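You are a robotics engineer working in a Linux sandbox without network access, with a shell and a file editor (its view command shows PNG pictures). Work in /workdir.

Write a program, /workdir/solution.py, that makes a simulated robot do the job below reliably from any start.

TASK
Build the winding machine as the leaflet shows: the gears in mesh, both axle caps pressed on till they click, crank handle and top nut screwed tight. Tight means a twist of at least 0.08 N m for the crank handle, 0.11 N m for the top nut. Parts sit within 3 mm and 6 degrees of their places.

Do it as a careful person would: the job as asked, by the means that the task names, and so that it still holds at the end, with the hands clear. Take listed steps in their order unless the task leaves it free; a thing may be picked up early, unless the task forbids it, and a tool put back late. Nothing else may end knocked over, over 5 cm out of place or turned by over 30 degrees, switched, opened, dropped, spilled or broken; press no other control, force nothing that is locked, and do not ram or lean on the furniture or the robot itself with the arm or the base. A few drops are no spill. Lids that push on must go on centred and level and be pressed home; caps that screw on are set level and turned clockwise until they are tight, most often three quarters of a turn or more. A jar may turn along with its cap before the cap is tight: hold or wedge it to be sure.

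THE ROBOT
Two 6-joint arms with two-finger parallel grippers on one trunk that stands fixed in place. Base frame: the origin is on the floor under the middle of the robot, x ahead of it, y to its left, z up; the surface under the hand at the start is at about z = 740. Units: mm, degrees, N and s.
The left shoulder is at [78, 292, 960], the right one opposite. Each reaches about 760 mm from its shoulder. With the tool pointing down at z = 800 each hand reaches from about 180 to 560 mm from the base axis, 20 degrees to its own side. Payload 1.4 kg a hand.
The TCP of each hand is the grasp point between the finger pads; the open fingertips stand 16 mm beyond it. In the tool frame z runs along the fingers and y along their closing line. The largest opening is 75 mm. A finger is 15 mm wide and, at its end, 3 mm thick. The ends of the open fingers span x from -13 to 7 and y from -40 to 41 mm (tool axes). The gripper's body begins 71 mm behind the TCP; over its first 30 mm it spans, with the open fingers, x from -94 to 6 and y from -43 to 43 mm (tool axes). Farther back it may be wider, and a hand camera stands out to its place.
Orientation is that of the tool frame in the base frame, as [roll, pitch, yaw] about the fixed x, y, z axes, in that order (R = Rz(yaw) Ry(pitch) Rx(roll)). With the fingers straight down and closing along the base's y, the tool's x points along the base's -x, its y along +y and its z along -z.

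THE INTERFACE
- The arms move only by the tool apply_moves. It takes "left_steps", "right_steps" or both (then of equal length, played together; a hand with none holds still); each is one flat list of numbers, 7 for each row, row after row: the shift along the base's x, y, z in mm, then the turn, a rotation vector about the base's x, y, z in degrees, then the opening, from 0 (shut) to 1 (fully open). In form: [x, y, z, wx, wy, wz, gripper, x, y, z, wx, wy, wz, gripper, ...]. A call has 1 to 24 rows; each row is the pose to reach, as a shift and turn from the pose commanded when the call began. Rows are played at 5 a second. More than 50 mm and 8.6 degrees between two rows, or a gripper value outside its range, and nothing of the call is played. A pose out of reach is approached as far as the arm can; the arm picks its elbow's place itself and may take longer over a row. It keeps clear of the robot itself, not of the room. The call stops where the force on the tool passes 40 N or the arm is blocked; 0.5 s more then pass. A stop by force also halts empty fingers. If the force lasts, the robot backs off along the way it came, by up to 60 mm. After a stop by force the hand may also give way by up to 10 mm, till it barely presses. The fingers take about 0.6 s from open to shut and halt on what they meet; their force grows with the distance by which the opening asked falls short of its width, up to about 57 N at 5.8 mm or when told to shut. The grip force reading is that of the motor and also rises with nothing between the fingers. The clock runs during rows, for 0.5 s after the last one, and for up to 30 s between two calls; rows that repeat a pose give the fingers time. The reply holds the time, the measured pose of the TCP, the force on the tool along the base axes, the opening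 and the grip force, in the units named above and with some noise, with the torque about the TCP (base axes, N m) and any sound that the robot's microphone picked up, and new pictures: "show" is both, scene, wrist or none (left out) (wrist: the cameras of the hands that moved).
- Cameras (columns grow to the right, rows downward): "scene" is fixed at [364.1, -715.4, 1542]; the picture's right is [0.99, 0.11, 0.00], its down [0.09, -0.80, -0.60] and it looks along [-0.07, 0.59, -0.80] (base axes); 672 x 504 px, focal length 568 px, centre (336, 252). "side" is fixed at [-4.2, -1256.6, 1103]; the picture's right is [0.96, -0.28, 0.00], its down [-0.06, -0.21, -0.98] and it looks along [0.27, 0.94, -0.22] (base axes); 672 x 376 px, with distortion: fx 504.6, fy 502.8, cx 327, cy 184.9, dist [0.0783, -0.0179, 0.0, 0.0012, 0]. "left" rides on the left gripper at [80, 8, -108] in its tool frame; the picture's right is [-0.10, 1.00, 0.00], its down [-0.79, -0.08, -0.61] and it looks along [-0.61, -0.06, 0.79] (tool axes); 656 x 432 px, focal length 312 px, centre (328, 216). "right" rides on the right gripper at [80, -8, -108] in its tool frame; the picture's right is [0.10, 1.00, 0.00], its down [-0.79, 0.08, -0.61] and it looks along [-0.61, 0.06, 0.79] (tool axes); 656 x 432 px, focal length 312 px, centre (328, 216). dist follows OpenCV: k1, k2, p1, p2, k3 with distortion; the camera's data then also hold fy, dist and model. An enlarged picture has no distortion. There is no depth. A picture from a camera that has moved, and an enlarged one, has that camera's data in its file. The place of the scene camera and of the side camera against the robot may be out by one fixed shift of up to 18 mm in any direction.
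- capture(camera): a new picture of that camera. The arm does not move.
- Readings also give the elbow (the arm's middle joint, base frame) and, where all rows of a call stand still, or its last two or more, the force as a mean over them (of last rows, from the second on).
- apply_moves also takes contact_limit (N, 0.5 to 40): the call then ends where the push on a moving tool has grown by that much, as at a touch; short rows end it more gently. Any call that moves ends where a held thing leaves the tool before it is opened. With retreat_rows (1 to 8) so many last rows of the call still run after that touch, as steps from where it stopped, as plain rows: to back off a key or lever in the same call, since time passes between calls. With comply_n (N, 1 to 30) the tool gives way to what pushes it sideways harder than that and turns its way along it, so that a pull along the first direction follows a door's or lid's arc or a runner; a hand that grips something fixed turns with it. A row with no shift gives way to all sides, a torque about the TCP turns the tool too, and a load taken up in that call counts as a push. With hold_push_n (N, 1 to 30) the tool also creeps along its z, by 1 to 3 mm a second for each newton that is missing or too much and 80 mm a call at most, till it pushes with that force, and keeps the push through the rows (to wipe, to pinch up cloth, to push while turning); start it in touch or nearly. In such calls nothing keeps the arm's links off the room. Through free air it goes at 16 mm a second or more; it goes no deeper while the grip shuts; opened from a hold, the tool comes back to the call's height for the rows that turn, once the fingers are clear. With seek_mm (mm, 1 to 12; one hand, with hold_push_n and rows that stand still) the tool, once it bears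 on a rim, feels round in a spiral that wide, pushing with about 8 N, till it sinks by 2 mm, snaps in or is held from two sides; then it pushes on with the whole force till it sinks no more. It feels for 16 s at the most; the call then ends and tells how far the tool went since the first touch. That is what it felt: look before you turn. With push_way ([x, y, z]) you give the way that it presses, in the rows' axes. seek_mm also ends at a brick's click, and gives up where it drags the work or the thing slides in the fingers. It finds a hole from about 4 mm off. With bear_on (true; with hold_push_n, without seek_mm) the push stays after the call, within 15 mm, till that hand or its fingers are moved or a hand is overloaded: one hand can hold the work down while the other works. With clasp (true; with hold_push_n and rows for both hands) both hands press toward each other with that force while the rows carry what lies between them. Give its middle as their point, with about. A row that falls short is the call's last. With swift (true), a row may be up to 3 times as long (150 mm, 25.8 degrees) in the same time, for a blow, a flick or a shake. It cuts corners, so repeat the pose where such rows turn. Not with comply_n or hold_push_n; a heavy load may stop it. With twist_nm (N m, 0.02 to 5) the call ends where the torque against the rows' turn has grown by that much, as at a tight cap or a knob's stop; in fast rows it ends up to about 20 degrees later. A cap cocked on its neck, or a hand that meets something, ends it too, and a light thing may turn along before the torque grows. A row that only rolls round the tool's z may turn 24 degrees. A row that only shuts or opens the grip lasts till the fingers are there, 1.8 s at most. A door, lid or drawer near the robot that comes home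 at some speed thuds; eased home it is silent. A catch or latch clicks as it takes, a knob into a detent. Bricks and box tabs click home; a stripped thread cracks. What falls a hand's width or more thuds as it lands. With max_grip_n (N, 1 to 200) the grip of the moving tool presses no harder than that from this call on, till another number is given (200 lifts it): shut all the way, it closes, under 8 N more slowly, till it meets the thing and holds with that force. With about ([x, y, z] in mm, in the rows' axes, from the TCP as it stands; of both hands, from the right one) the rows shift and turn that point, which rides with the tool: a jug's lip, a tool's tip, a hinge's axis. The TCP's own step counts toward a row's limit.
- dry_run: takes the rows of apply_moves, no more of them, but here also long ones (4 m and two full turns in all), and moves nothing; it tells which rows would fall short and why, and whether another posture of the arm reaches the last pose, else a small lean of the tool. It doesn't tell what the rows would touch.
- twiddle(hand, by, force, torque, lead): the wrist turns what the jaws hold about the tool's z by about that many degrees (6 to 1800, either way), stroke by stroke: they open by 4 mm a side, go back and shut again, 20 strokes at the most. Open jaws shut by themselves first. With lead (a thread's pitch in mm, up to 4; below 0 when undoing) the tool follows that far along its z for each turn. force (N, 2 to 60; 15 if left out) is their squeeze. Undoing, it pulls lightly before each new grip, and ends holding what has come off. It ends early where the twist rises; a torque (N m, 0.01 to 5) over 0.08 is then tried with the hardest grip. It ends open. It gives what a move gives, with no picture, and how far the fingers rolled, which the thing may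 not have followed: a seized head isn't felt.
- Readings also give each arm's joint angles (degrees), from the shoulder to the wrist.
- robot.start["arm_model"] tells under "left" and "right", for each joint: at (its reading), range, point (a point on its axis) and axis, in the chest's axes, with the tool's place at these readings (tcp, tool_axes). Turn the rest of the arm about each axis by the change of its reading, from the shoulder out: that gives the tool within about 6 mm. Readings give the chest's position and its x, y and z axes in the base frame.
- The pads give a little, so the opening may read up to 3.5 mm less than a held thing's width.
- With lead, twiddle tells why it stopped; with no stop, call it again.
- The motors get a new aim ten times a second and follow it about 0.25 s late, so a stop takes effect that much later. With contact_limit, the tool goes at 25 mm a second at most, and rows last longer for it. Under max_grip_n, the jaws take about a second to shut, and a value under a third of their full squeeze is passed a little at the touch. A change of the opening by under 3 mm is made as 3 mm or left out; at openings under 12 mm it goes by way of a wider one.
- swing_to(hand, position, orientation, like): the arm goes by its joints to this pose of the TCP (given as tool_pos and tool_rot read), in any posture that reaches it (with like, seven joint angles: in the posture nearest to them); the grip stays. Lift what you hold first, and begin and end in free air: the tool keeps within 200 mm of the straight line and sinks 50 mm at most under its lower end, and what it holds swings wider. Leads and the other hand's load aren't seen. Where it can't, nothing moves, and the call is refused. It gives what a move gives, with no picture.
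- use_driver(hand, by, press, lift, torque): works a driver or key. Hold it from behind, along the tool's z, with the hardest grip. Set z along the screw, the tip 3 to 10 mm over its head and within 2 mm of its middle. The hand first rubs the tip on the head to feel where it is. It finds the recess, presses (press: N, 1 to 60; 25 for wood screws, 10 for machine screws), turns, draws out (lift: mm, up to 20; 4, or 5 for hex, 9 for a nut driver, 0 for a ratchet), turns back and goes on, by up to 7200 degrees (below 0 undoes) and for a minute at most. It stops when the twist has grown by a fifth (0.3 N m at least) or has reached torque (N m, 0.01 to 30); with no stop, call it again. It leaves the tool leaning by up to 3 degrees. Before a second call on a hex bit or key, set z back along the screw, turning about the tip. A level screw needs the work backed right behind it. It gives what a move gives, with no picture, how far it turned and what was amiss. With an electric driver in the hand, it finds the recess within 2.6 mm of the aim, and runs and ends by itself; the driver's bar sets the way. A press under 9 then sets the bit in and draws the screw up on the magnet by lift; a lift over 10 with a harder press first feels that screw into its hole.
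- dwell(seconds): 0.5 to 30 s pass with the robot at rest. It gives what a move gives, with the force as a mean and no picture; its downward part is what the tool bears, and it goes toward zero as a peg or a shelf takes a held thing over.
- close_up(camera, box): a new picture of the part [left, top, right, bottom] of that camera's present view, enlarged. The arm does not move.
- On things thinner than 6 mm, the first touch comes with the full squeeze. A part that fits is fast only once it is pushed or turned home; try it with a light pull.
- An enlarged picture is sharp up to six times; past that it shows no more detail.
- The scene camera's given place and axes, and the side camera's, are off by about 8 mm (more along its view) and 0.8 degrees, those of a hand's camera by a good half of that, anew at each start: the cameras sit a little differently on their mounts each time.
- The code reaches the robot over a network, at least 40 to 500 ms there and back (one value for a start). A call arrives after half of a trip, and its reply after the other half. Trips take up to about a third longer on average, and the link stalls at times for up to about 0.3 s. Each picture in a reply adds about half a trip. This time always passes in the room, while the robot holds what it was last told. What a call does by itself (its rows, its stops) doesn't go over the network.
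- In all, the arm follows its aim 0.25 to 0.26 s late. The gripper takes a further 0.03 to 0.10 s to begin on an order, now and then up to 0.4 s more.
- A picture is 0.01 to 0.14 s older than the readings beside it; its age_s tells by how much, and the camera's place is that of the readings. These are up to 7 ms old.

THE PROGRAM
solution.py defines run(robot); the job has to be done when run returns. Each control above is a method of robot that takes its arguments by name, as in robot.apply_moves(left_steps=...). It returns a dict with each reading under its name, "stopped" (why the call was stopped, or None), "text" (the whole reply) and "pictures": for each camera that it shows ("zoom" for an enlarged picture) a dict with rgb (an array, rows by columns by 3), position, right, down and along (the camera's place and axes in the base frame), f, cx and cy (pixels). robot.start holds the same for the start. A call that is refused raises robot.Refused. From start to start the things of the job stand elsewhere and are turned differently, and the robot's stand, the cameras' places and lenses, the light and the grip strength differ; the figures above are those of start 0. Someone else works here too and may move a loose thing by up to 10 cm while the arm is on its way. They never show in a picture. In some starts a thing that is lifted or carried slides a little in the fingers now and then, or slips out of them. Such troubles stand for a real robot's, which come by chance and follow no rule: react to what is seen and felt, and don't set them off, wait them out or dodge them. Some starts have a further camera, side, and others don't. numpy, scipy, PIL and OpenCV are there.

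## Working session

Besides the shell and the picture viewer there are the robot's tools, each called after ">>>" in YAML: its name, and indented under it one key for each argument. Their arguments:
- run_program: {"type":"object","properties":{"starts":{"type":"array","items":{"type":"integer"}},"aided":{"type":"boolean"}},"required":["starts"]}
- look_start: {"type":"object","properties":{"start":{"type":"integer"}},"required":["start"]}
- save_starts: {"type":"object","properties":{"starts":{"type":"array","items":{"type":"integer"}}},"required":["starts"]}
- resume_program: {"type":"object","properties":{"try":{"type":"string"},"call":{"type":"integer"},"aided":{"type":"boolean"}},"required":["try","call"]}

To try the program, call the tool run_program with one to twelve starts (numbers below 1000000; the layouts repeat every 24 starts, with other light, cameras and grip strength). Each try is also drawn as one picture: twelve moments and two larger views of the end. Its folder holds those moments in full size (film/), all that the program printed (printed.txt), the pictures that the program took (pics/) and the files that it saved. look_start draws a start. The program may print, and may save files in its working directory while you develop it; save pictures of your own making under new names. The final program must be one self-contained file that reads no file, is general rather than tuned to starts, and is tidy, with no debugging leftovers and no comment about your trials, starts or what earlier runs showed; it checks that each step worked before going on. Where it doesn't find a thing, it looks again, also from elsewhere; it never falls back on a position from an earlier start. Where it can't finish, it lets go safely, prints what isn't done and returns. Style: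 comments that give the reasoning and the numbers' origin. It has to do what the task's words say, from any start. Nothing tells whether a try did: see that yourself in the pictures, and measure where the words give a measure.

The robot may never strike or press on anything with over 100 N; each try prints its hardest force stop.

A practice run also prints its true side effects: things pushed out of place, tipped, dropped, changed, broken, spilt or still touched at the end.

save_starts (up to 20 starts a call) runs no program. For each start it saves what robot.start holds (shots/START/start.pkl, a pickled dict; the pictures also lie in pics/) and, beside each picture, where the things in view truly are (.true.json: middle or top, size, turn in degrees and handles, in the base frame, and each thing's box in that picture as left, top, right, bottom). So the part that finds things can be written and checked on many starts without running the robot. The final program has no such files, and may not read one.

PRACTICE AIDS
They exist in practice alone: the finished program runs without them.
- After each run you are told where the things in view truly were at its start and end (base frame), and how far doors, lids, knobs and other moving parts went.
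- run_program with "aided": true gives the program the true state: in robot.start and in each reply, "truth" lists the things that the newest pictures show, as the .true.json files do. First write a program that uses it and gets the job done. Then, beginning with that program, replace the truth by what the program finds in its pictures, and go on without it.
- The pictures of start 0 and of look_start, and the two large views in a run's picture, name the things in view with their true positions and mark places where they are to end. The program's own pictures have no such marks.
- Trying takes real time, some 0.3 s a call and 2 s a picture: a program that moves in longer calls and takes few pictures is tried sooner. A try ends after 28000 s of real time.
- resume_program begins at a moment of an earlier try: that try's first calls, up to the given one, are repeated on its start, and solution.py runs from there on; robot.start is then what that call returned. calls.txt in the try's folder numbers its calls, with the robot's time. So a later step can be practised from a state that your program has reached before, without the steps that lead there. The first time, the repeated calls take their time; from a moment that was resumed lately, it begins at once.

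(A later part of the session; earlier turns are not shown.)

```bash
cd /workdir; cat src/b_shape.py src/c_world.py
```

```text
from a_math import *

# ---------------------------------------------------------------- solids and their visible edges


class Lathe:
    """A round solid, or a hole, from its (radius, height) profile; smooth lists rings without a crease."""

    def __init__(self, profile, at=(0, 0), hole=False, smooth=()):
        self.r, self.z = np.array(profile, float).T
        self.z = self.z + 1e-6 * np.arange(len(self.z))
        self.at, self.hole, self.smooth = np.array([*at, 0.0]), hole, smooth

    def inside(self, P, m):
        r, z = np.hypot(P[..., 0] - self.at[0], P[..., 1] - self.at[1]), P[..., 2]
        pick = np.minimum if m > 0 else np.maximum
        wall = pick(np.interp(z - m, self.z, self.r), np.interp(z + m, self.z, self.r))
        return (r < wall - m) & (z > self.z[0] + m) & (z < self.z[-1] - m)

    def edges(self, eye, step):
        for i, (r, z) in enumerate(zip(self.r, self.z)):
            if i not in self.smooth:
                a = np.linspace(0, 2 * np.pi, int(np.clip(2 * np.pi * r / step, 16, 120)), endpoint=False)
                yield np.c_[r * np.cos(a), r * np.sin(a), z + 0 * a] + self.at, np.c_[-np.sin(a), np.cos(a), 0 * a]
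        e = eye - self.at
        for r, z, dr, h in zip(self.r, self.z, np.diff(self.r), np.diff(self.z)):
            if h < max(1.4, 0.8 * step) or self.hole:
                continue
            # The outline of a cone is where the eye lies in its tangent plane.
            c = (r + dr / h * (e[2] - z)) / (np.hypot(e[0], e[1]) + 1e-6)
            if abs(c) < 0.97:
                n = int(np.clip(h / step, 1, 40))
                for a in np.arctan2(e[1], e[0]) + np.arccos(c) * np.array([1, -1]):
                    out = np.array([np.cos(a), np.sin(a), 0])
                    line = out * dr + UP * h
                    yield (self.at + out * r + UP * z + (np.arange(n)[:, None] + 0.5) / n * line,
                           np.tile(unit(line), (n, 1)))


class Prism:
    """An upright solid, or a hole, whose outline is star-shaped about its middle."""

    def __init__(self, outline, z0, z1, at=(0, 0), hole=False, rims=(0, 1), posts=True):
        self.outline, self.z, self.at = np.array(outline, float), (z0, z1), np.array([*at, 0.0])
        self.hole, self.rims, self.posts = hole, rims, posts
        t = np.linspace(0, 1, 200, endpoint=False)[None, :, None]
        p = (self.outline[:, None] * (1 - t) + np.roll(self.outline, -1, 0)[:, None] * t).reshape(-1, 2)
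        self.wall = np.interp(np.linspace(-np.pi, np.pi, 5761), np.arctan2(p[:, 1], p[:, 0]), np.hypot(*p.T),
                              period=2 * np.pi)

    def inside(self, P, m):
        x, y, z = P[..., 0] - self.at[0], P[..., 1] - self.at[1], P[..., 2]
        wall = self.wall[np.rint((np.arctan2(y, x) / np.pi + 1) * 2880).astype(int)]
        return (np.hypot(x, y) < wall - 2 * m) & (z > self.z[0] + m) & (z < self.z[1] - m)

    def edges(self, eye, step):
        d = np.roll(self.outline, -1, 0) - self.outline
        length = np.hypot(*d.T)
        n = np.clip(np.round(length / step), 1, 60).astype(int)
        i = np.repeat(np.arange(len(n)), n)
        t = (np.arange(len(i)) - np.repeat(np.cumsum(n) - n, n) + 0.5) / n[i]
        for rim in self.rims:
            yield (np.c_[self.outline[i] + t[:, None] * d[i], self.z[rim] + 0 * t] + self.at,
                   np.c_[d[i] / length[i, None], 0 * t])
        if self.posts:
            k = int(np.clip((self.z[1] - self.z[0]) / step, 1, 30))
            z = self.z[0] + (np.arange(k) + 0.5) / k * (self.z[1] - self.z[0])
            P = np.c_[np.repeat(self.outline, k, 0), np.tile(z, len(d))] + self.at
            yield P, np.tile(UP, (len(P), 1))


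class Bar:
    """An upright box whose edges are rounded: only its outline shows sharply."""
    hole = False

    def __init__(self, a, b, z0, z1, rounding):
        self.mid, self.rounding = UP * (z0 + z1) / 2, rounding
        self.half = np.array([a, b, z1 - z0]) / 2 - rounding

    def inside(self, P, m):
        return np.linalg.norm(np.maximum(np.abs(P - self.mid) - self.half, 0), axis=-1) < self.rounding - m

    def edges(self, eye, step):
        axes = np.eye(3)
        for along, i, j in ((0, 1, 2), (1, 2, 0), (2, 0, 1)):
            n = int(np.clip(2 * self.half[along] / step, 1, 60))
            for a, b in ((1, 1), (1, -1), (-1, 1), (-1, -1)):
                corner = self.mid + (a * axes[i] + b * axes[j]) * self.half
                out = unit(np.cross(axes[along], eye - corner))
                if out[i] * a * out[j] * b > -0.05:
                    out = out * np.sign(out[i] * a + out[j] * b)
                    t = (2 * np.arange(n)[:, None] + 1) / n - 1
                    yield corner + out * self.rounding + t * axes[along] * self.half, np.tile(axes[along], (n, 1))


class Eyelet:
    """A wire ring that stands in the y-z plane."""
    hole = False

    def __init__(self, height, radius, wire):
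        self.mid, self.radius, self.wire = UP * height, radius, wire

    def inside(self, P, m):
        return np.hypot(np.hypot(P[..., 1], P[..., 2] - self.mid[2]) - self.radius, P[..., 0]) < self.wire - m

    def edges(self, eye, step):
        a = np.linspace(0, 2 * np.pi, int(np.clip(2 * np.pi * self.radius / step, 12, 60)), endpoint=False)
        P = self.mid + self.radius * np.c_[0 * a, np.cos(a), np.sin(a)]
        along = np.c_[0 * a, -np.sin(a), np.cos(a)]
        side = np.cross(along, eye - P)
        side *= self.wire / (np.linalg.norm(side, axis=1)[:, None] + 1e-9)
        yield P + side, along
        yield P - side, along


def sight_lines(P, eye, lo, hi, steps):
    """Which lines from the points to the eye cross a box, and points along them inside it."""
    d = eye - P
    with np.errstate(divide="ignore", invalid="ignore"):
        a, b = (lo - P) / d, (hi - P) / d
    t0 = np.maximum(np.nanmax(np.minimum(a, b), 1), 0)
    t1 = np.minimum(np.nanmin(np.maximum(a, b), 1), 1)
    k = t1 > t0
    return k, P[k, None] + (t0[k, None] + (t1 - t0)[k, None] * steps)[..., None] * d[k, None]


class Shape:
    """Solids and holes about one axis. It looks the same after a turn by period (0: after any turn)."""

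    def __init__(self, *solids, period=0):
        self.solids, self.period = solids, period
        self.corners = np.vstack([p for s in solids for eye in np.eye(3)[:2] * 1e3 for p, _ in s.edges(eye, 6)])
        self.lo, self.hi = self.corners.min(0), self.corners.max(0)
        self.mid = np.array([0, 0, (self.lo[2] + self.hi[2]) / 2])
        self.radius = np.linalg.norm(self.corners - self.mid, axis=1).max()
        self._skin = None

    def inside(self, P, m=0.12):
        out = np.all((P > self.lo - 1) & (P < self.hi + 1), -1)
        Q = P[out]
        hit = np.zeros(len(Q), bool)
        for s in self.solids:
            hit = hit & ~s.inside(Q, -m) if s.hole else hit | s.inside(Q, m)
        out[out] = hit
        return out

    def skin(self):
        """Points a few millimetres apart all over it, for telling how near the hand comes."""
        if self._skin is None:
            step = float(np.clip(self.radius / 10, 3, 7))
            grid = np.stack(np.meshgrid(*[np.linspace(a, b, int((b - a) / step) + 2) for a, b in
                                          zip(self.lo, self.hi)]), -1).reshape(-1, 3)
            grid = grid[self.inside(grid, -0.3)]
            bare = ~(self.inside(grid + UP * step) & self.inside(grid - UP * step))
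            sides = [p for s in self.solids for eye in ([1e3, 0, 0], [0, 1e3, 0])
                     for p, _ in s.edges(np.array(eye), step)]
            P = np.vstack([grid[bare]] + sides)
            self._skin = P[np.unique(np.rint(P / step * 1.5), axis=0, return_index=True)[1]]
        return self._skin

    def hides(self, P, eye):
        k, Q = sight_lines(P, eye, self.lo, self.hi, np.linspace(0.05, 1, 28) ** 1.8)
        k[k] = self.inside(Q).any(1)
        return k

    def edges(self, eye, step):
        P, V = map(np.vstack, zip(*[e for s in self.solids for e in s.edges(eye, step)]))
        seen = ~self.hides(P, eye)
        return P[seen], V[seen]


class Fingers:
    """The fingers as their own camera sees them: a chain of edges in the tool frame, for a shut hand."""
    chain = np.array([(7.18, 17.53, -40), (6.27, 7.28, -13.31), (5.78, 2.73, 14.13), (5.78, 0, 14.13),
                      (1.27, 0, 14.17), (-4.94, 0, 14.04), (-16.07, 0, 1.6), (-46.15, 0, -45)])
    mid, radius, period = np.zeros(3), 60.0, 360

    def __init__(self):
        self.gap = 75.0

    def hides(self, P, eye):
        k, Q = sight_lines(P, eye, np.array([-100, -65, -85]), np.array([10, 65, 18]), np.linspace(0.01, 1, 40) ** 1.5)
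        k[k] = (hand_distance(Q, self.gap) < 0.8).any(1)
        return k

    def edges(self, eye, step):
        P, V = [], []
        for side in (1, -1):
            chain = (self.chain + [0, self.gap / 2, 0]) * [1, side, 1]
            for a, b in zip(chain, chain[1:]):
                t = np.linspace(0.12, 0.88, max(2, int(np.linalg.norm(b - a) / step)))[:, None]
                P.append(a + (b - a) * t)
                V.append(unit(b - a) + 0 * t)
        return np.vstack(P), np.vstack(V)


def rect(a, b):
    return [(a / 2, -b / 2), (a / 2, b / 2), (-a / 2, b / 2), (-a / 2, -b / 2)]


# ---------------------------------------------------------------- fitting a shape to a picture's edges

class Picture:
    def __init__(self, data):
        self.rgb, self.f = data["rgb"], data["f"]
        self.centre = np.array([data["cx"], data["cy"]]) - 0.5
        self.size = np.array(self.rgb.shape[1::-1])
        self.blurred = {}

    def pixels(self, P):
        return self.centre + self.f * P[..., :2] / np.maximum(P[..., 2:], 1)

    def shows(self, P):
        u = self.pixels(P)
        return (P[:, 2] > 30) & np.all((u > 3) & (u < self.size - 4), 1)

    def smooth(self, sigma):
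        """Brightness and two colour differences; wood on green differs more in colour than in brightness."""
        if sigma not in self.blurred:
            mix = np.array([[0.33, 0.34, 0.33], [1.5, -1.5, 0], [0.5, 0.5, -1]], np.float32)
            self.blurred[sigma] = cv2.transform(cv2.GaussianBlur(self.rgb.astype(np.float32), (0, 0), sigma), mix)
        return self.blurred[sigma]

    def edges_near(self, u, normal, reach):
        """The three strongest edges across each model edge: offsets in pixels, and contrasts."""
        sigma = 0.7 if reach < 7 else 1.2 if reach < 16 else 2.2
        n = np.ceil(1.5 * reach / sigma) + 1
        d = np.arange(-n, n + 1) * sigma / 1.5
        along, v = np.c_[normal[:, 1], -normal[:, 0]] * sigma * 2, 0
        for k in (-1, 0, 1):
            g = ((u + k * along)[:, None] + d[None, :, None] * normal[:, None]).astype(np.float32)
            v = v + cv2.remap(self.smooth(sigma), g[..., 0], g[..., 1], cv2.INTER_CUBIC,
                              borderMode=cv2.BORDER_REPLICATE) / 3
        slope = np.linalg.norm(v[:, 2:] - v[:, :-2], axis=2) / (v[..., :1].mean(1) + 15)
        a, b, c = slope[:, :-2], slope[:, 1:-1], slope[:, 2:]
        peak = np.where((b > a) & (b >= c), b, 0)
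        offset = d[2:-2] + sigma / 1.5 * np.clip(0.5 * (a - c) / np.minimum(a - 2 * b + c, -1e-6), -0.5, 0.5)
        best = np.argsort(-peak, 1)[:, :3]
        return np.take_along_axis(offset, best, 1), np.take_along_axis(peak, best, 1)


def visible_edges(shape, T, pic, others=(), spacing=7):
    """Edge points and their directions in the camera's frame; others are (shape, pose) that may hide them."""
    depth = max(60, apply(T, shape.mid)[2])
    P, V = shape.edges(inv(T)[:3, 3], max(0.7, spacing * depth / pic.f))
    P, V = apply(T, P), V @ T[:3, :3].T
    k = pic.shows(P)
    for other, where in others:
        back = inv(where)
        k[k] = ~other.hides(apply(back, P[k]), back[:3, 3])
    return P[k], V[k]


def edge_slopes(pic, P, V, pivot):
    """The edges' normals in the picture, and their pixels along these per mm and degree of a nudge."""
    t = V[:, :2] - P[:, :2] * V[:, 2:] / P[:, 2:]
    normal = np.c_[-t[:, 1], t[:, 0]] / (np.linalg.norm(t, axis=1)[:, None] + 1e-9)
    g = pic.f / P[:, 2:] * np.c_[normal, -(normal * P[:, :2]).sum(1) / P[:, 2]]
    return normal, np.c_[g, np.radians(np.cross(P - pivot, g))]


def fit(shape, T, pic, expected, cov, others=(), reaches=(6, 3, 1.5, 0.8)):
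    """Refines T, a pose in the camera's frame, searching ever less far (mm) for the edges.
    Gives the pose, the share of the edges that were found, its covariance and the edge points' count."""
    info = np.linalg.inv(cov)
    for mm in reaches:
        pivot = apply(T, shape.mid)
        P, V = visible_edges(shape, T, pic, others)
        if len(P) < 12:
            return T, 0.0, cov, len(P)
        normal, J = edge_slopes(pic, P, V, pivot)
        reach = float(np.clip(mm * pic.f / np.median(P[:, 2]), 2.5, 45))
        offset, contrast = pic.edges_near(pic.pixels(P), normal, reach)
        # A contrast of 0.035 is about twice the pictures' grain.
        trust = contrast ** 2 / (contrast ** 2 + 0.035 ** 2) * (1 + contrast / (contrast[:, :1] + 1e-9)) / 2
        x, x0 = np.zeros(6), gap6(T, expected, shape.mid)
        for narrowing in (0.7, 0.5, 0.4, 0.3, 0.25, 0.2, 0.2):
            s = max(narrowing * reach, 0.6)
            w = trust * np.exp(-0.5 * ((offset - (J @ x)[:, None]) / s) ** 2)
            w = w / (w.sum(1)[:, None] + 0.15) / (2 * s) ** 2
            H = J.T @ (J * w.sum(1)[:, None]) + info
            x = np.linalg.solve(H, J.T @ (w * offset).sum(1) - info @ x0)
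        T = nudge(T, x, pivot)
    miss = (offset - (J @ x)[:, None]) / max(0.9, 0.25 * reach)
    return T, float((trust * np.exp(-0.5 * miss ** 2)).max(1).mean()), np.linalg.inv(H), len(P)
from b_shape import *

# ---------------------------------------------------------------- what is known about arms and things


class Belief:
    """One Kalman filter over both arms' errors and the poses of all things. The arms' readings are some
    degrees off, so each sighting of a thing that stands still also calibrates the arm that saw it."""

    def __init__(self):
        self.P = np.zeros((0, 0))
        self.members = []

    def enrol(self, member, sigma):
        n, k = len(self.P), len(sigma)
        self.P = np.pad(self.P, (0, k))
        self.P[n:, n:] = np.diag(np.square(sigma))
        self.members.append(member)
        return slice(n, n + k)

    def transform(self, at, rows, noise):
        """Makes the errors at this place a linear mix of all present errors, plus new noise."""
        self.P[at] = rows @ self.P
        self.P[:, at] = self.P @ rows.T
        self.P[at, at] += noise

    def learn(self, J, prior, shift, posterior):
        """Takes in that the quantity J x, known to within prior, was found shifted and known better."""
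        gain = self.P @ J.T @ np.linalg.inv(prior)
        self.P -= gain @ (prior - posterior) @ gain.T
        self.P = (self.P + self.P.T) / 2
        step = gain @ shift
        for m in self.members:
            m.correct(step[m.at])


def carried(turn, lever):
    """How a nudge in axes turned by turn, about a pivot at -lever from a point, moves that point."""
    J = np.kron(np.eye(2), turn)
    J[:3, 3:] = np.radians(np.cross(turn.T, lever)).T
    return J


class Thing:
    """A rigid thing that rests on the table (no parent), on another thing, or in a hand."""

    def __init__(self, belief, name, shape):
        self.belief, self.name, self.shape = belief, name, shape
        self.parent, self.local, self.known = None, pose(), False
        self.keyed = False  # its yaw is known although it can't be seen
        self.at = belief.enrol(self, np.zeros(6))

    @property
    def pose(self):
        return self.local if self.parent is None else self.parent.pose @ self.local

    @property
    def mid(self):
        return apply(self.pose, self.shape.mid)

    def correct(self, step):
        self.local = nudge(self.local, step, apply(self.local, self.shape.mid))

    def slopes(self, point):
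        """How all errors in the filter shift a point that rides on this thing, and turn it."""
        if self.parent is None:
            J, frame = np.zeros((6, len(self.belief.P))), np.eye(3)
        else:
            J, frame = self.parent.slopes(point), self.parent.pose[:3, :3]
        J[:, self.at] += carried(frame, point - self.mid)
        return J

    def put(self, local, cov, parent=None):
        """Starts afresh from this pose in the parent's frame."""
        self.parent, self.local, self.known = parent, local, True
        self.belief.transform(self.at, np.zeros((6, len(self.belief.P))), cov)

    def hand_to(self, parent, cov):
        """From now on it moves with another parent; cov is how far it may shift in the change."""
        T, J = self.pose, self.slopes(self.mid)
        if parent is not None:
            J = np.kron(np.eye(2), parent.pose[:3, :3].T) @ (J - parent.slopes(self.mid))
            T = inv(parent.pose) @ T
        self.parent, self.local = parent, T
        self.belief.transform(self.at, J, cov)

    def loosen(self, cov):
        self.belief.P[self.at, self.at] += cov

    def seen_from(self, camera):
        """Its pose in the camera's frame, that pose's slopes and its covariance. The added floor is what
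        edges can't tell: 0.3 % of the distance along the line of sight, a little across it."""
        mid, T = self.mid, inv(camera.pose) @ self.pose
        J = np.kron(np.eye(2), camera.pose[:3, :3].T) @ (self.slopes(mid) - camera.slopes(mid))
        sight = apply(T, self.shape.mid)
        floor = spread(0.08, 0.08 + 3 / self.shape.radius)
        floor[:3, :3] += np.outer(sight, sight) * DEPTH_DOUBT ** 2
        return T, J, J @ self.belief.P @ J.T + floor


DEPTH_DOUBT = 0.003
```

```bash
cd /workdir; cat src/d_arm.py src/e_parts.py
```

```text
from c_world import *

# ---------------------------------------------------------------- moving one arm

# A joint trails its command by its friction: degrees without load, and more per N m that it bears.
FRICTION = np.array([0.36, 0.55, 0.7, 0.85, 0.85, 0.8])
FRICTION_PER_LOAD = np.array([0, 0.14, 0.1, 0, 0, 0])
# Behind its motor a joint bends (degrees per N m) and has play (degrees to each side).
BENDING = np.array([0, 0.09, 0.16, 0.7, 0.8, 0])
PLAY = np.array([0.16, 0.08, 0.08, 0.08, 0.08, 0.08])
WANDER = np.array([0.06, 0.07, 0.07, 0.09, 0.09, 0.09])  # what this model leaves unexplained, degrees
STIFFNESS = np.radians([80, 80, 80, 10, 10, 10])  # N m per degree between command and joint


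class Stopped(Trouble):
    """The robot ended a move by itself."""


def gravity_torques(hand, q):
    """N m on each joint from upper arm, forearm, wrist and hand, taken as 0.5, 0.7, 0.35 and 0.9 kg."""
    T, points, axes = links(hand, q)
    centres = np.array([(points[1] + points[2]) / 2, (points[2] + points[3]) / 2, points[4], apply(T, [-44, 0, -105])])
    kg = np.array([0.5, 0.7, 0.35, 0.9])
    return np.array([-0.00981 * kg[n:] @ np.cross(centres[n:] - p, UP) @ a
                     for n, p, a in zip((0, 0, 1, 2, 3, 3), points, axes)])


def camera_pose(data):
    u, _, v = np.linalg.svd(np.array([data["right"], data["down"], data["along"]]).T)
    return pose(data["position"], u @ v)


class Arm:
    def __init__(self, robot, hand, belief):
        self.robot, self.hand, self.belief = robot, hand, belief
        # Errors: six joint offsets, bendings, plays and wanders, and the shoulder's place.
        self.errors = np.r_[np.zeros(6), BENDING, PLAY, np.zeros(9)]
        self.at = belief.enrol(self, np.r_[0.7, 1.2, 1.2, 2.5, 2, 2, 0.4 * BENDING, 0.4 * PLAY, WANDER, 0, 0, 0])
        self.way, self.q, self.sounds, self.pushing, self.watching = np.zeros(6), None, [], 0.0, None
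        # Over the table the TCP is read right to some millimetres, which ties the shoulder to the joints' errors.
        usual = tool([380, 250 * SIDE[hand], 850])
        undo = -jacobian(hand, ik(hand, usual), usual[:3, 3])[:3] @ self.error_terms(ik(hand, usual))
        self.errors[24:] = undo @ self.errors[:24]
        belief.transform(slice(self.at.stop - 3, self.at.stop), undo @ np.eye(len(belief.P))[self.at][:24],
                         np.eye(3) * 5 ** 2)
        self.fingers = Thing(belief, "fingers", Fingers())
        self.fingers.put(pose(), spread(0, 0), self)
        self.note(robot.start)
        self.aim, self.opening, self.synced, self.held = fk(hand, self.q), 1.0, False, None
        self.mount = inv(self.reading(robot.start)) @ camera_pose(robot.start["pictures"][hand])
        self.camera = Thing(belief, "camera", Fingers())
        self.camera.put(self.mount, spread(4, 0.5), self)
        # Per joint: lag = [1, load, direction, direction * |load|] . weights, learnt from each move's end.
        self.lag = np.c_[np.zeros((6, 2)), FRICTION, FRICTION_PER_LOAD]
        self.lag_cov = np.tile(np.diag([0.1, 0.05, 0.15, 0.04]) ** 2, (6, 1, 1))
        self.kick = np.full((6, 2), 1.5)

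    # -- where it is

    def reading(self, reply):
        R = Rotation.from_euler("xyz", reply[self.hand + "_tool_rot"], degrees=True).as_matrix()
        return pose(reply[self.hand + "_tool_pos"], R)

    def note(self, reply):
        """Takes the joint angles from a reply, sharpened by the tool's position, which has finer digits."""
        q, T = np.delete(reply[self.hand + "_joint angles"], 2), self.reading(reply)
        J = jacobian(self.hand, q, T[:3, 3]) / np.array([0.1] * 3 + [0.05] * 3)[:, None]
        miss = gap6(T, fk(self.hand, q)) / np.array([0.1] * 3 + [0.05] * 3)
        self.arrive(q + np.linalg.solve(J.T @ J + np.eye(6) / 0.05 ** 2, J.T @ miss))
        self.fingers.shape.gap = self.gap = reply[self.hand + "_finger_gap"]
        self.reply = reply

    def arrive(self, q):
        """The wander of the joints is forgotten over some 25 degrees of travel."""
        moved = np.zeros(6) if self.q is None else q - self.q
        self.q, self.way = q, np.clip(self.way + moved / PLAY * (np.abs(moved) > 0.05), -1, 1)
        keep = np.exp(-np.linalg.norm(moved) / 25)
        at = slice(self.at.start + 18, self.at.start + 24)
        self.errors[18:24] *= keep
        self.belief.transform(at, keep * np.eye(len(self.belief.P))[at], np.diag((1 - keep ** 2) * WANDER ** 2))
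        self.correct(0)

    def error_terms(self, q):
        return np.hstack([np.eye(6), np.diag(gravity_torques(self.hand, q)), np.diag(-self.way), np.eye(6)])

    def true_pose(self, q):
        return pose(self.errors[24:]) @ fk(self.hand, q + self.error_terms(q) @ self.errors[:24])

    def joints_for(self, T):
        q = true = ik(self.hand, pose(-self.errors[24:]) @ T)
        for _ in range(2):
            q = true - self.error_terms(q) @ self.errors[:24]
        return q

    def correct(self, step):
        self.errors = self.errors + step
        self.pose = self.true_pose(self.q)

    def slopes(self, point):
        J, terms = np.zeros((6, len(self.belief.P))), self.error_terms(self.q)
        J[:, self.at] = np.c_[jacobian(self.hand, self.q + terms @ self.errors[:24], point) @ terms, np.eye(6, 3)]
        return J

    # -- commands

    def send(self, commands, opening=None, **options):
        """Plays joint commands, a row each; steps too long for a row are split."""
        self.opening = self.opening if opening is None else float(np.clip(opening, 0, 1))
        poses = [self.aim]
        for q in commands:
            T, last = fk(self.hand, np.clip(q, LOW - [0, 0, 5, 0, 0, 0], HIGH)), poses[-1]
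            step = gap6(T, last)
            n = int(max(np.linalg.norm(step[:3]) / 48, np.linalg.norm(step[3:]) / 8.3)) + 1
            poses += [between(last, T, (i + 1) / n) for i in range(n)]
        for i in range(1, len(poses), 24):
            rows = [float(x) for T in poses[i:i + 24] for x in (*gap6(T, self.aim), self.opening)]
            reply = self.robot.apply_moves(**{self.hand + "_steps": rows}, **options)
            self.aim = poses[i:i + 24][-1]
            self.heed(reply)

    def heed(self, reply):
        self.note(reply)
        self.sounds += [line for line in reply["text"].splitlines() if "heard" in line]
        if reply["stopped"]:
            self.aim, self.synced, self.pushing = fk(self.hand, self.q), False, 0.0
            raise Stopped(f"the {self.hand} arm was {reply['stopped']}")

    def sync(self):
        """Rows count from the commanded pose, which only swing_to sets outright. Needs free air."""
        T = fk(self.hand, np.clip(self.q, LOW + 1, HIGH - 1))
        self.note(self.robot.swing_to(
            hand=self.hand, position=T[:3, 3].tolist(),
            orientation=Rotation.from_matrix(T[:3, :3]).as_euler("xyz", degrees=True).tolist()))
        self.aim, self.synced = T, True

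    def lag_terms(self, q, direction):
        load = gravity_torques(self.hand, q)
        return np.c_[np.ones(6), load, direction + 0 * load, direction * np.abs(load)]

    def command(self, q, direction=0.0):
        """The command that holds the joints at q: mid-way in their friction, or just pulling them along."""
        return q + (self.lag_terms(q, direction) * self.lag).sum(1)

    def follow(self, path, free=True, extra=0.0, relax=True):
        """Takes the joints along the path, a row for each point, leading each by its friction."""
        direction, run, commands, last = np.zeros(6), np.zeros(6), [], self.q
        for q in path:
            direction = np.clip(direction + (q - last) / 0.15, -1, 1)
            run = np.where(run * (q - last) < 0, 0, run) + q - last
            commands.append(self.command(q, direction) + extra)
            last = q
        self.send(commands + commands[-1:] + [self.command(last) + extra] * relax)
        short = np.linalg.norm(gap6(fk(self.hand, last), fk(self.hand, self.q)) * [1, 1, 1, 3, 3, 3])
        if short > (14 if free else 25):
            self.send([self.command(self.q)])
            raise Stopped(f"the {self.hand} arm fell {short:.0f} mm short")
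        if free and self.synced:
            for j, terms in enumerate(self.lag_terms(last, direction)):
                miss = last[j] - self.q[j]
                if abs(run[j]) > 0.8 and abs(miss) < 1.5:
                    C = self.lag_cov[j] + np.diag([0.02, 0.003, 0.02, 0.003]) ** 2
                    gain = C @ terms / (terms @ C @ terms + 0.16 ** 2)
                    self.lag[j] += gain * miss
                    self.lag_cov[j] = C - np.outer(gain, terms @ C)

    @staticmethod
    def eased(steps):
        """Shares of a way for about this many full steps, with a slow start and a slower end."""
        n = int(np.ceil(1.4 * steps)) + 2
        return np.sin(np.pi / 2 * np.arange(1, n + 1) / n) ** 2

    def travel(self, q, pace=45.0):
        """Straight in joint space; pace is in mm a row."""
        step = gap6(fk(self.hand, q), fk(self.hand, self.q))
        steps = max(np.linalg.norm(step[:3]), 5.5 * np.linalg.norm(step[3:])) / pace
        self.follow([self.q + t * (q - self.q) for t in self.eased(steps)])

    def line(self, T, pace=12.0, about=(0, 0, 0), **how):
        """Takes a point of the tool frame along a straight line."""
        A, B = self.pose @ pose(about), T @ pose(about)
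        step = gap6(B, A)
        steps = max(np.linalg.norm(step[:3]), 3 * np.linalg.norm(step[3:])) / pace
        poses = [between(A, B, t) @ inv(pose(about)) for t in self.eased(steps)]
        self.follow([self.joints_for(P) for P in poses], **how)

    def dipped(self, T, mm, point=(0, 0, 0)):
        """T after the shoulder alone has lowered this point of the tool by mm."""
        q = self.joints_for(T)
        q[1] -= mm / jacobian(self.hand, q, apply(T, point))[2, 1]
        return self.true_pose(q)

    def dip(self, mm, point=(0, 0, 0), tolerance=1.0):
        """Lowers by the shoulder alone. The other joints stay stuck in their friction, so the aim holds."""
        shoulder, lever = np.eye(6)[1], jacobian(self.hand, self.q, apply(self.pose, point))[2, 1]
        goal, lead = self.q[1] - mm / lever, 0.0
        for _ in range(3):
            step = goal - self.q[1]
            if step * np.sign(mm) * -lever < tolerance:
                break
            self.follow([self.q + t * step * shoulder for t in self.eased(abs(step * lever) / 2.5)], False, lead * shoulder)
            lead += 0.6 * (goal - self.q[1])

    def trim(self, T, point=(0, 0, 0), tolerance=0.3, rolling=False):
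        """Brings a point of the tool onto the arc along which the shoulder will take it to its place in T.
        A stuck joint jumps 0.4 degrees once it breaks loose, so the light wrist joints are given kicks of
        one row instead: beyond about 1.5 times their friction they move 0.45 degrees per degree more."""
        joints = [3, 4, 5] if rolling else [3, 4]
        for _ in range(6):
            miss, J = gap6(T, self.pose, point), jacobian(self.hand, self.q, apply(self.pose, point))
            rows = [0, 1, 2, 5] if rolling else [0, 1, 2]
            A = J[np.ix_(rows, joints + [1])]
            want = np.linalg.solve(A.T @ A + 0.02 * np.eye(len(rows)), A.T @ miss[rows])[:-1]
            off = np.abs(want) * np.maximum(np.linalg.norm(J[:3, joints], axis=0), 0.7)
            if np.linalg.norm(off) < tolerance:
                break
            if np.abs(want).max() > 4:
                raise Trouble(f"the {self.hand} arm is far off its aim")
            if np.abs(want).max() > 0.8:
                self.follow([self.q + np.eye(6)[joints].T @ want * t for t in (0.5, 0.8, 1)])
                continue
            active = [(j, w) for j, w, o in zip(joints, want, off) if o > 0.55 * tolerance]
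            before, rest = self.q, self.command(self.q)
            friction, kick = self.command(self.q, 1.0) - rest, np.zeros(6)
            for j, w in active:
                kick[j] = np.sign(w) * (self.kick[j, int(w > 0)] * friction[j] + 0.85 * abs(w) / 0.45)
            self.send([rest, rest + kick, rest])
            for j, w in active:
                short = 0.85 * abs(w) - np.sign(w) * (self.q[j] - before[j])
                side = j, int(w > 0)
                self.kick[side] = np.clip(self.kick[side] + np.clip(0.6 * short / friction[j], -0.15, 0.15), 1.2, 1.8)

    def grip(self, gap, newtons=200.0):
        """A row that does nothing else lasts until the fingers have arrived."""
        self.opening = float(np.clip(gap / 75, 0, 1))
        self.heed(self.robot.apply_moves(**{self.hand + "_steps": [0.0] * 6 + [self.opening]}, max_grip_n=newtons))

    def strain(self, deg=0.25):
        """Contact bends the arm behind its motors by an amount that no reading shows."""
        at = slice(self.at.start + 18, self.at.start + 24)
        self.belief.P[at, at] += np.diag((deg * np.array([0.5, 0.5, 0.7, 1, 1, 1])) ** 2)

    def push(self, q, point, newtons, rows=4):
        """Presses down at a point of the tool, which at the joint angles q just bears on the work. Each joint
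        is led by what that force would bend it, so that the point neither slides nor tips."""
        torque = jacobian(self.hand, q, apply(fk(self.hand, q), point))[2] * -np.degrees(1) / 1000
        lead = torque * (1 / STIFFNESS + BENDING)
        hold = self.command(q, np.clip(torque / 0.05, -1, 1))
        self.send([hold + lead * n for n in np.linspace(self.pushing, newtons, rows + 1)[1:]]
                  + [hold + lead * newtons if newtons else self.command(q)])
        self.pushing = newtons

    def press(self, newtons, **seek):
        """Has the robot's own control press straight down, which leaves the commanded pose unknown."""
        self.synced = False
        self.heed(self.robot.apply_moves(**{self.hand + "_steps": ([0.0] * 6 + [self.opening]) * (4 if seek else 14)},
                                         hold_push_n=newtons, push_way=[0, 0, -1], **seek))
        self.aim = fk(self.hand, self.command(self.q))

    def twist(self, poses):
        """Follows poses that turn evenly about one axis and tells the torque (N m) that holds the turn back
        at its end: each joint's share of the work, so sideways forces drop out."""
        path = [self.joints_for(T) for T in poses]
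        self.follow(path, free=False, relax=False)
        rate = (path[-1] - path[-2]) / np.linalg.norm(gap6(poses[-1], poses[-2])[3:])
        return STIFFNESS * (path[-1] - self.q) @ rate

    def picture(self, box=(0, 0, 656, 432)):
        data = self.robot.close_up(camera=self.hand, box=[float(x) for x in box])["pictures"]["zoom"]
        self.arrive((self.q + ik(self.hand, camera_pose(data) @ inv(self.mount))) / 2)
        return Picture(data)
from d_arm import *

# ---------------------------------------------------------------- the kit, measured in enlarged pictures


def teeth(count, root, pitch):
    """A module 3 gear's outline, a tooth on its x axis; root and pitch are half a tooth's width there."""
    r = 1.5 * count
    flank = [(np.sqrt((r - 3.75) ** 2 - root ** 2), root), (r - 1, pitch), (r + 1.2, 1.75), (r + 3, 0.75)]
    tooth = np.array([(x, -y) for x, y in flank] + flank[::-1])
    return np.vstack([tooth @ rot([0, 0, 360 * i / count])[:2, :2].T for i in range(count)])


def hub(radius, foot, top):
    return Lathe([(radius, foot), (radius, top - 1), (radius - 1, top)])


def bore(top):
    return Lathe([(4.2, 0), (4.2, top)], hole=True, smooth=[0])


DECK = 21.0
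TALL_X, IDLER_X, LARGE_X, SOCKET_X = -46.0, -3.5, 75.0, -120.0


def axle(x, shoulder, top):
    return Lathe(np.array([(11, 0), (11, 2), (4, 2), (4, shoulder), (3, shoulder), (3, top - 0.8), (2.2, top)])
                 + [0, DECK], at=(x, 0))


BASE = Shape(Prism(rect(290, 130), 0.8, DECK), Prism(rect(8.6, 14.6), 0, DECK, (SOCKET_X, 0), True, [1], False),
             axle(TALL_X, 120, 129.5), axle(IDLER_X, 24, 33.5), axle(LARGE_X, 24, 33.5), period=360)
RIGHT_BOARD = Shape(Prism(rect(220, 280), 0, 6, posts=False), Prism(rect(27, 27), 6, 18, (80, -30), rims=[1]), period=360)
LEFT_BOARD = Shape(Prism(rect(220, 280), 0, 6, posts=False), Prism(rect(30, 30), 6, 21, (-60, 60), rims=[1]), period=360)
SLABS = {BASE: DECK, RIGHT_BOARD: 6.0, LEFT_BOARD: 6.0}  # what parts may rest on, and how thick it is
LARGE = Shape(Prism(teeth(36, 2.8, 2.36), 0, 10, posts=False), hub(14, 10, 22), bore(22),
              Lathe([(5.5, 9), (5.5, 10.1)], at=(40, 0), smooth=[0]), period=10)
IDLER = Shape(Prism(teeth(16, 2.14, 2.35), 0, 10, posts=False), hub(12, 10, 22), bore(22), period=22.5)
SPINDLE = Shape(Prism(teeth(12, 1.93, 2.32), 0, 10, posts=False), hub(13.5, 10, 40.3), Prism(rect(17.7, 17.7), 40.3, 67.7), bore(68), period=90)
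PLATE = Shape(Lathe([(45, 0.6), (45, 5.5), (19.35, 5.8), (19.35, 15.5)]),
              Prism(rect(18.7, 18.7), 0.6, 15.5, hole=True, posts=False), period=90)
CORE = Shape(Lathe([(18.4, 0.3), (19.7, 1.2), (15.45, 57.9), (13.85, 59.7)]), Lathe([(4.95, 50), (4.95, 59.7)], hole=True, smooth=[0]),
             Prism(rect(20.5, 20.5), 0.3, 1.5, hole=True, rims=[0], posts=False),
             Prism(rect(18.35, 18.35), 1.5, 14, hole=True, rims=[0], posts=False))
CAP = Shape(Lathe([(9, 1), (9, 11.5), (7.56, 13.6)], smooth=[1]))
NUT = Shape(Lathe([(11, 0.2), (12.75, 2), (12.75, 13.5), (11.7, 16.3)], smooth=[2]), Lathe([(3.1, 0.2), (3.1, 12)], hole=True, smooth=[1]))
HANDLE = Shape(Lathe([(1.9, 0), (2.4, 0.6), (2.4, 8), (8.2, 8), (8.3, 14), (10.3, 30), (10.3, 51.2), (7.9, 57), (0.3, 60)],
                     smooth=[1, 4, 5, 6, 8]))
GUIDE = Shape(Bar(8, 14, 0, 17, 0.5), Bar(14, 17.9, 15, 89, 2), Eyelet(98.2, 8.75, 1.5), period=180)

KIT = {"base": BASE, "right board": RIGHT_BOARD, "left board": LEFT_BOARD, "spindle gear": SPINDLE, "idler gear": IDLER,
       "large gear": LARGE, "first cap": CAP, "second cap": CAP, "yarn plate": PLATE, "winding core": CORE,
       "top nut": NUT, "crank handle": HANDLE, "yarn guide": GUIDE}

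# Where the fingers may take a part: how low on its axis their tips go, its width there, and the tool's
# yaws that meet flats (none for a round place).
GRIPS = {LARGE: [(12.3, 28, ())], IDLER: [(12.3, 24, ())], SPINDLE: [(55, 17.7, (0, 90, 180, 270)), (18, 27, ())],
         PLATE: [(7.9, 38.7, ())], CORE: [(40, 33, ()), (24, 35, ())], CAP: [(2.6, 18, ())],
         NUT: [(3, 25.5, ())], HANDLE: [(36, 20.6, ()), (28, 20.6, ())],
         GUIDE: [(70, 14, (90, 270)), (50, 18, (0, 180))]}
```

```bash
cd /workdir; cat src/f_plan.py src/g_sight.py
```

```text
from e_parts import *

# ---------------------------------------------------------------- room for the hand, grasps and ways

PAD = np.array([0, 0, 9.0])  # the point between the pads that takes a part, 6.5 mm from the fingertips
YAWS = np.arange(0, 360, 10)
OPEN = 14.0  # the fingers open this much wider than the part
# What dry_run refuses: the robot's platform reaches to this x and z, its shoulders this far from their axes.
PLATFORM, SHOULDER = (186.0, 858.0), 80.0


def hand_corners(gap):
    y = gap / 2
    P = [(6, y, 15.5), (-5, y, 15.5), (6, y + 3, 15.5), (-5, y + 3, 15.5), (-16, y + 4, 1.6), (-42, y + 9, -21),
         (-68, y + 17, -39), (7, y + 9, -21), (-95, y + 22, -50), (7, y + 22, -50), (-95, 50, -85), (7, 50, -85),
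         (-75, 30, -200), (-15, 30, -200), (45, 12, -113), (87, 16, -100), (104, 16, -117), (99, 16, -105), (87, 16, -134)]
    return np.vstack([P, np.array(P) * [1, -1, 1]])


class Scene:
    """What the hand and its load have to keep clear of, as far as it is known now."""

    def __init__(self, things, wall, skip=()):
        things = [t for t in things if t.known and t not in skip and not isinstance(t.parent, Arm)]
        self.slabs = [(inv(t.pose), t.shape.hi[:2] + 2, SLABS[t.shape]) for t in things if t.shape in SLABS]
        skins = [(t, t.shape.skin()) for t in things]
        self.points = np.vstack([apply(t.pose, P[P[:, 2] > SLABS.get(t.shape, -2) + 1]) for t, P in skins]
                                + [np.zeros((1, 3))])
        self.wall = wall

    def ground(self, P):
        z = np.full(P.shape[:-1], TABLE)
        for back, half, height in self.slabs:
            z[np.all(np.abs(apply(back, P)[..., :2]) < half, -1)] = TABLE + height
        return z

    def headroom(self, Ts, gap):
        """How far each pose keeps the hand over table, boards and base, and off the leaflet and the robot."""
        P = np.einsum("nij,kj->nki", Ts[:, :3, :3], hand_corners(gap)) + Ts[:, None, :3, 3]
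        x, y, z = P[..., 0], P[..., 1], P[..., 2]
        robot = np.minimum(np.maximum(x - PLATFORM[0], z - PLATFORM[1]), np.hypot(x - 60, np.abs(y) - 300) - SHOULDER)
        free = np.minimum(z - self.ground(P), robot - 2)
        if self.wall is not None:
            free = np.minimum(free, self.wall(P))
        return free.min(1)

    def distance(self, T, gap, load=None):
        """From the nearest thing; load is (shape, pose in the hand) and counts as its enclosing cylinder."""
        P = self.points
        P = P[(np.abs(P[:, :2] - T[:2, 3]).max(1) < 190) & (P[:, 2] > T[2, 3] - (60 if load is None else 130))]
        P = apply(inv(T), P)
        free = hand_distance(P, gap).min(initial=40.0)
        if load is not None:
            shape, local = load
            P, low = apply(inv(local), P), apply(T @ local, shape.corners[::5])
            out = np.c_[np.hypot(P[:, 0], P[:, 1]) - shape.hi[:2].max(), np.abs(P[:, 2] - shape.mid[2]) - shape.mid[2]]
            free = min(free, out.max(1).min(initial=40.0), (low[:, 2] - self.ground(low)).min())
        return free


def grasp(floor, yaw, lean):
    """The tool's pose in a part's frame, with the fingertips' lowest corner at this height."""
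    slant = np.radians(min(abs(lean), 45))
    return tool([0, 0, floor + 6.5 * np.cos(slant) + 6 * np.sin(slant)], yaw, lean) @ pose(
        -PAD - UP * 2 * (abs(lean) > 40))


class Options:
    """Tool poses to choose from, each of which has to be in reach and clear at every one of the rises (mm
    straight up). Costs count 'a little worse': tight room, joints near their ends, a twisted wrist."""

    def __init__(self, scene, hand, Ts, gap, rises=(0,), extra=0.0):
        self.scene, self.Ts, self.gap, self.rises, self.costs = scene, Ts, gap, rises, {}
        room = scene.headroom(raised(Ts, min(rises)), gap)
        joints = np.minimum(leeway(hand, raised(Ts, min(rises))), leeway(hand, raised(Ts, max(rises))))
        self.rough = (extra + (np.maximum(25 - joints, 0) / 10) ** 2 + (ik(hand, Ts)[:, 5] / 90) ** 2
                      + np.maximum(3 - room, 0) + np.where((joints < 5) | (room < 1.5), np.inf, 0))

    def cost(self, i):
        """Adds what takes long to reckon: the nearness of other things."""
        if i not in self.costs:
            free = 40.0 if np.isfinite(self.rough[i]) else 0.0
            for mm in self.rises:
                if free > 1.5:
                    free = min(free, self.scene.distance(raised(self.Ts[i], mm), self.gap))
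            self.costs[i] = self.rough[i] + (max(10 - free, 0) / 4) ** 2 if free > 1.5 else np.inf
        return self.costs[i]

    def best(self, limit=np.inf):
        return cheapest(self.rough, self.cost, limit)


def cheapest(rough, cost, limit=np.inf):
    """The least cost under the limit and its index (or None), given a lower bound for each."""
    best = None
    for i in np.argsort(rough, axis=None):
        if rough.flat[i] >= limit:
            break
        if cost(i) < limit:
            limit, best = cost(i), i
    return limit, best


def skeleton(hand, q):
    """Points along the middle of the forearm, wrist and hand."""
    T, points, _ = links(hand, q)
    return np.vstack([np.linspace(points[2], points[3], 6), points[4],
                      apply(T, [(-44, 0, -135), (-70, 0, -70), (-15, 0, -70), (0, 0, 0), (80, 0, -115)])])


def apart(hand, q, other):
    """How far this arm keeps from the other one, taking each to be 100 mm thick."""
    return np.linalg.norm(skeleton(hand, q)[:, None] - skeleton(other.hand, other.q), axis=2).min() - 100


def find_way(scene, arm, other, goal, gap, load=None):
    """Joint angles to pass through on the way to goal: straight if that is clear, else over a higher pose."""

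    def room(q):
        T = arm.true_pose(q) if q is arm.q or q is goal else shift @ fk(arm.hand, q + bend)
        return min(scene.distance(T, gap, load), scene.headroom(T[None], gap)[0], apart(arm.hand, q, other))

    def clear(a, b):
        n = int(np.linalg.norm((b - a) * [9, 8, 6, 4, 3, 2]) / 12) + 2
        for t in sorted(np.linspace(0, 1, n)[1:-1], key=lambda t: abs(t - 0.5)):
            q = a + t * (b - a)
            # Near its ends the way may be as tight as they are; elsewhere fast moves stray by up to 15 mm.
            want = min([22.0] + [r - 3 + 0.25 * np.linalg.norm((q - end) * [9, 8, 6, 4, 3, 2]) for end, r in ends])
            if room(q) < want:
                return False
        return True

    shift, bend = pose(arm.errors[24:]), arm.error_terms(goal) @ arm.errors[:24]
    ends = [(q, room(q)) for q in (arm.q, goal)]
    if clear(arm.q, goal):
        return [goal]
    random = np.random.default_rng(0)

    def higher(q, mm):
        T = raised(fk(arm.hand, q), mm)
        return ik(arm.hand, T) if leeway(arm.hand, T) > 3 else q - [0, mm / 8, 0, 0, 0, 0]

    ways = [[higher((arm.q + goal) / 2, mm)] for mm in (40, 80, 130)]
    ways += [[higher(arm.q, mm), higher(goal, mm)] for mm in (30, 60, 100, 150, 200)]
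    ways += [[higher(q, random.uniform(20, 200)) + random.normal(0, 8, 6) for q in (arm.q, goal)] for _ in range(60)]
    for way in ways:
        stops = [arm.q, *way, goal]
        if all(np.all((q > LOW + 3) & (q < HIGH - 3)) for q in way) and all(map(clear, stops, stops[1:])):
            return stops[1:]
    raise Trouble(f"there is no clear way for the {arm.hand} arm")


@functools.cache
def grasps(shape, grip, lean):
    """The grasps (in the part's frame) at this lean from its axis, one for each of YAWS, and which of them
    meet the part with the pads alone."""
    floor, width, flats = grip
    G = np.array([grasp(floor, yaw, lean) for yaw in YAWS])
    skin = apply(inv(G[flats[0] // 10 if flats else 0]), shape.skin())
    fits = hand_distance(skin, width + OPEN).min() > 1.2 and hand_distance(skin, width).min() > -1.1
    return G, fits & np.isin(YAWS, flats or YAWS)


def grasp_options(scene, hand, shape, T, grip, lean, rises):
    G, fits = grasps(shape, grip, lean)
    # Fingers that close along a slope reach the part one before the other, and one of them is low.
    slope = np.degrees(np.arcsin(np.clip(np.abs((T @ G)[:, 2, 1]), 0, 1)))
    return Options(scene, hand, T @ G, grip[1] + OPEN, rises, np.where(fits, (slope / 15) ** 2, np.inf))
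from f_plan import *

# ---------------------------------------------------------------- following known things with the hands' cameras

FOUND = 0.42  # share of a shape's edges that a picture must show; fits in a wrong place stay near 0.25


class Sight:
    def __init__(self, robot):
        self.robot, self.belief = robot, Belief()
        self.arms = {hand: Arm(robot, hand, self.belief) for hand in SIDE}
        self.things = {name: Thing(self.belief, name, shape) for name, shape in KIT.items()}
        self.base, self.wall = self.things["base"], None
        lens = robot.start["pictures"]["left"]
        self.focal, self.frame = lens["f"], np.array(lens["rgb"].shape[1::-1], float)

    def scene(self, *skip):
        return Scene(self.things.values(), self.wall, skip)

    def zoom(self, arm, points, margin=6.0):
        """A picture enlarged as far as it still shows these points with a margin in mm."""
        P = apply(inv(arm.camera.pose), points)
        P[:, 2] = np.maximum(P[:, 2], 30)
        u, border = self.frame / 2 + self.focal * P[:, :2] / P[:, 2:], margin * self.focal / P[:, 2].mean()
        lo, hi = np.clip(u.min(0) - border, 0, self.frame), np.clip(u.max(0) + border, 0, self.frame)
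        half = np.clip(((hi - lo) / self.frame).max(), 1 / 6, 1) * self.frame / 2
        mid = np.clip((lo + hi) / 2, half, self.frame - half)
        return arm.picture(np.clip(np.r_[mid - half, mid + half], 0, np.tile(self.frame, 2)))

    def hiders(self, arm, thing):
        """What may stand between this arm's camera and the thing, with poses in the camera's frame."""
        if thing is arm.fingers:
            return []
        back = inv(arm.camera.pose)
        others = [a.fingers for a in self.arms.values()] + list(self.things.values())
        # Only the yarn guide stands in something; else a board that is known a little too high would hide edges.
        others = [o for o in others if SLABS.get(o.shape) != 6 or thing.shape is GUIDE]
        return [(o.shape, back @ o.pose) for o in others if o.known and o is not thing]

    def match(self, arm, pic, thing):
        """Fits the thing from where it is expected and, the more it is in doubt, from more places around."""
        T0, J, S = thing.seen_from(arm.camera)
        shape, others = thing.shape, self.hiders(arm, thing)
        mid, axis = apply(T0, shape.mid), T0[:3, 2]
        level = np.eye(3) - np.outer(axis, axis) * (shape.period == 0)
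        doubt = (np.sqrt(np.linalg.eigvalsh(S[:3, :3])[-1])
                 + np.radians(np.sqrt(np.linalg.eigvalsh(level @ S[3:, 3:] @ level)[-1])) * shape.radius * 0.6)
        random, root = np.random.default_rng(0), np.linalg.cholesky(S)
        starts = [T0] + [nudge(T0, root @ random.normal(size=6), mid) for _ in range(int(min(doubt / 1.2, 14)))]
        if shape.period and axis @ S[3:, 3:] @ axis > (shape.period / 5) ** 2:
            starts += [T0 @ spin(shape.period * share) for share in np.arange(-2, 4) / 6 if share]
        coarse = [mm for mm in (12, 7, 4, 2.5) if mm < max(2.6, 3.5 * doubt)]
        fits = sorted((fit(shape, T, pic, T0, S, others, coarse) for T in starts), key=lambda f: -f[1] * min(f[3], 40))
        T, score, C, count = max((fit(shape, f[0], pic, T0, S, others, (1.5, 0.8, 0.5)) for f in fits[:2]),
                                 key=lambda f: f[1] * min(f[3], 40))
        return score * min(count / 40, 1), (J, S, gap6(T, T0, shape.mid), C)

    def measure(self, arm, pic, thing, moved=None):
        """Learns from the picture where the thing is, and tells whether it was there. With moved (a
        covariance) it also tries whether the thing has shifted by about that much since it was last seen."""
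        score, found = self.match(arm, pic, thing)
        if moved is not None:
            thing.loosen(moved)
            again = self.match(arm, pic, thing)
            if again[0] > max(score + 0.05, FOUND):
                score, found = again
            else:
                thing.loosen(-moved)
        if score > FOUND:
            self.belief.learn(*found)
        return score > FOUND

    def look(self, arm, thing, moved=None, points=None):
        margin = 6 + 2 * np.sqrt(thing.seen_from(arm.camera)[2][:2, :2].trace())
        pic = self.zoom(arm, apply(thing.pose, thing.shape.corners) if points is None else points, margin)
        return self.measure(arm, pic, thing, moved)
```

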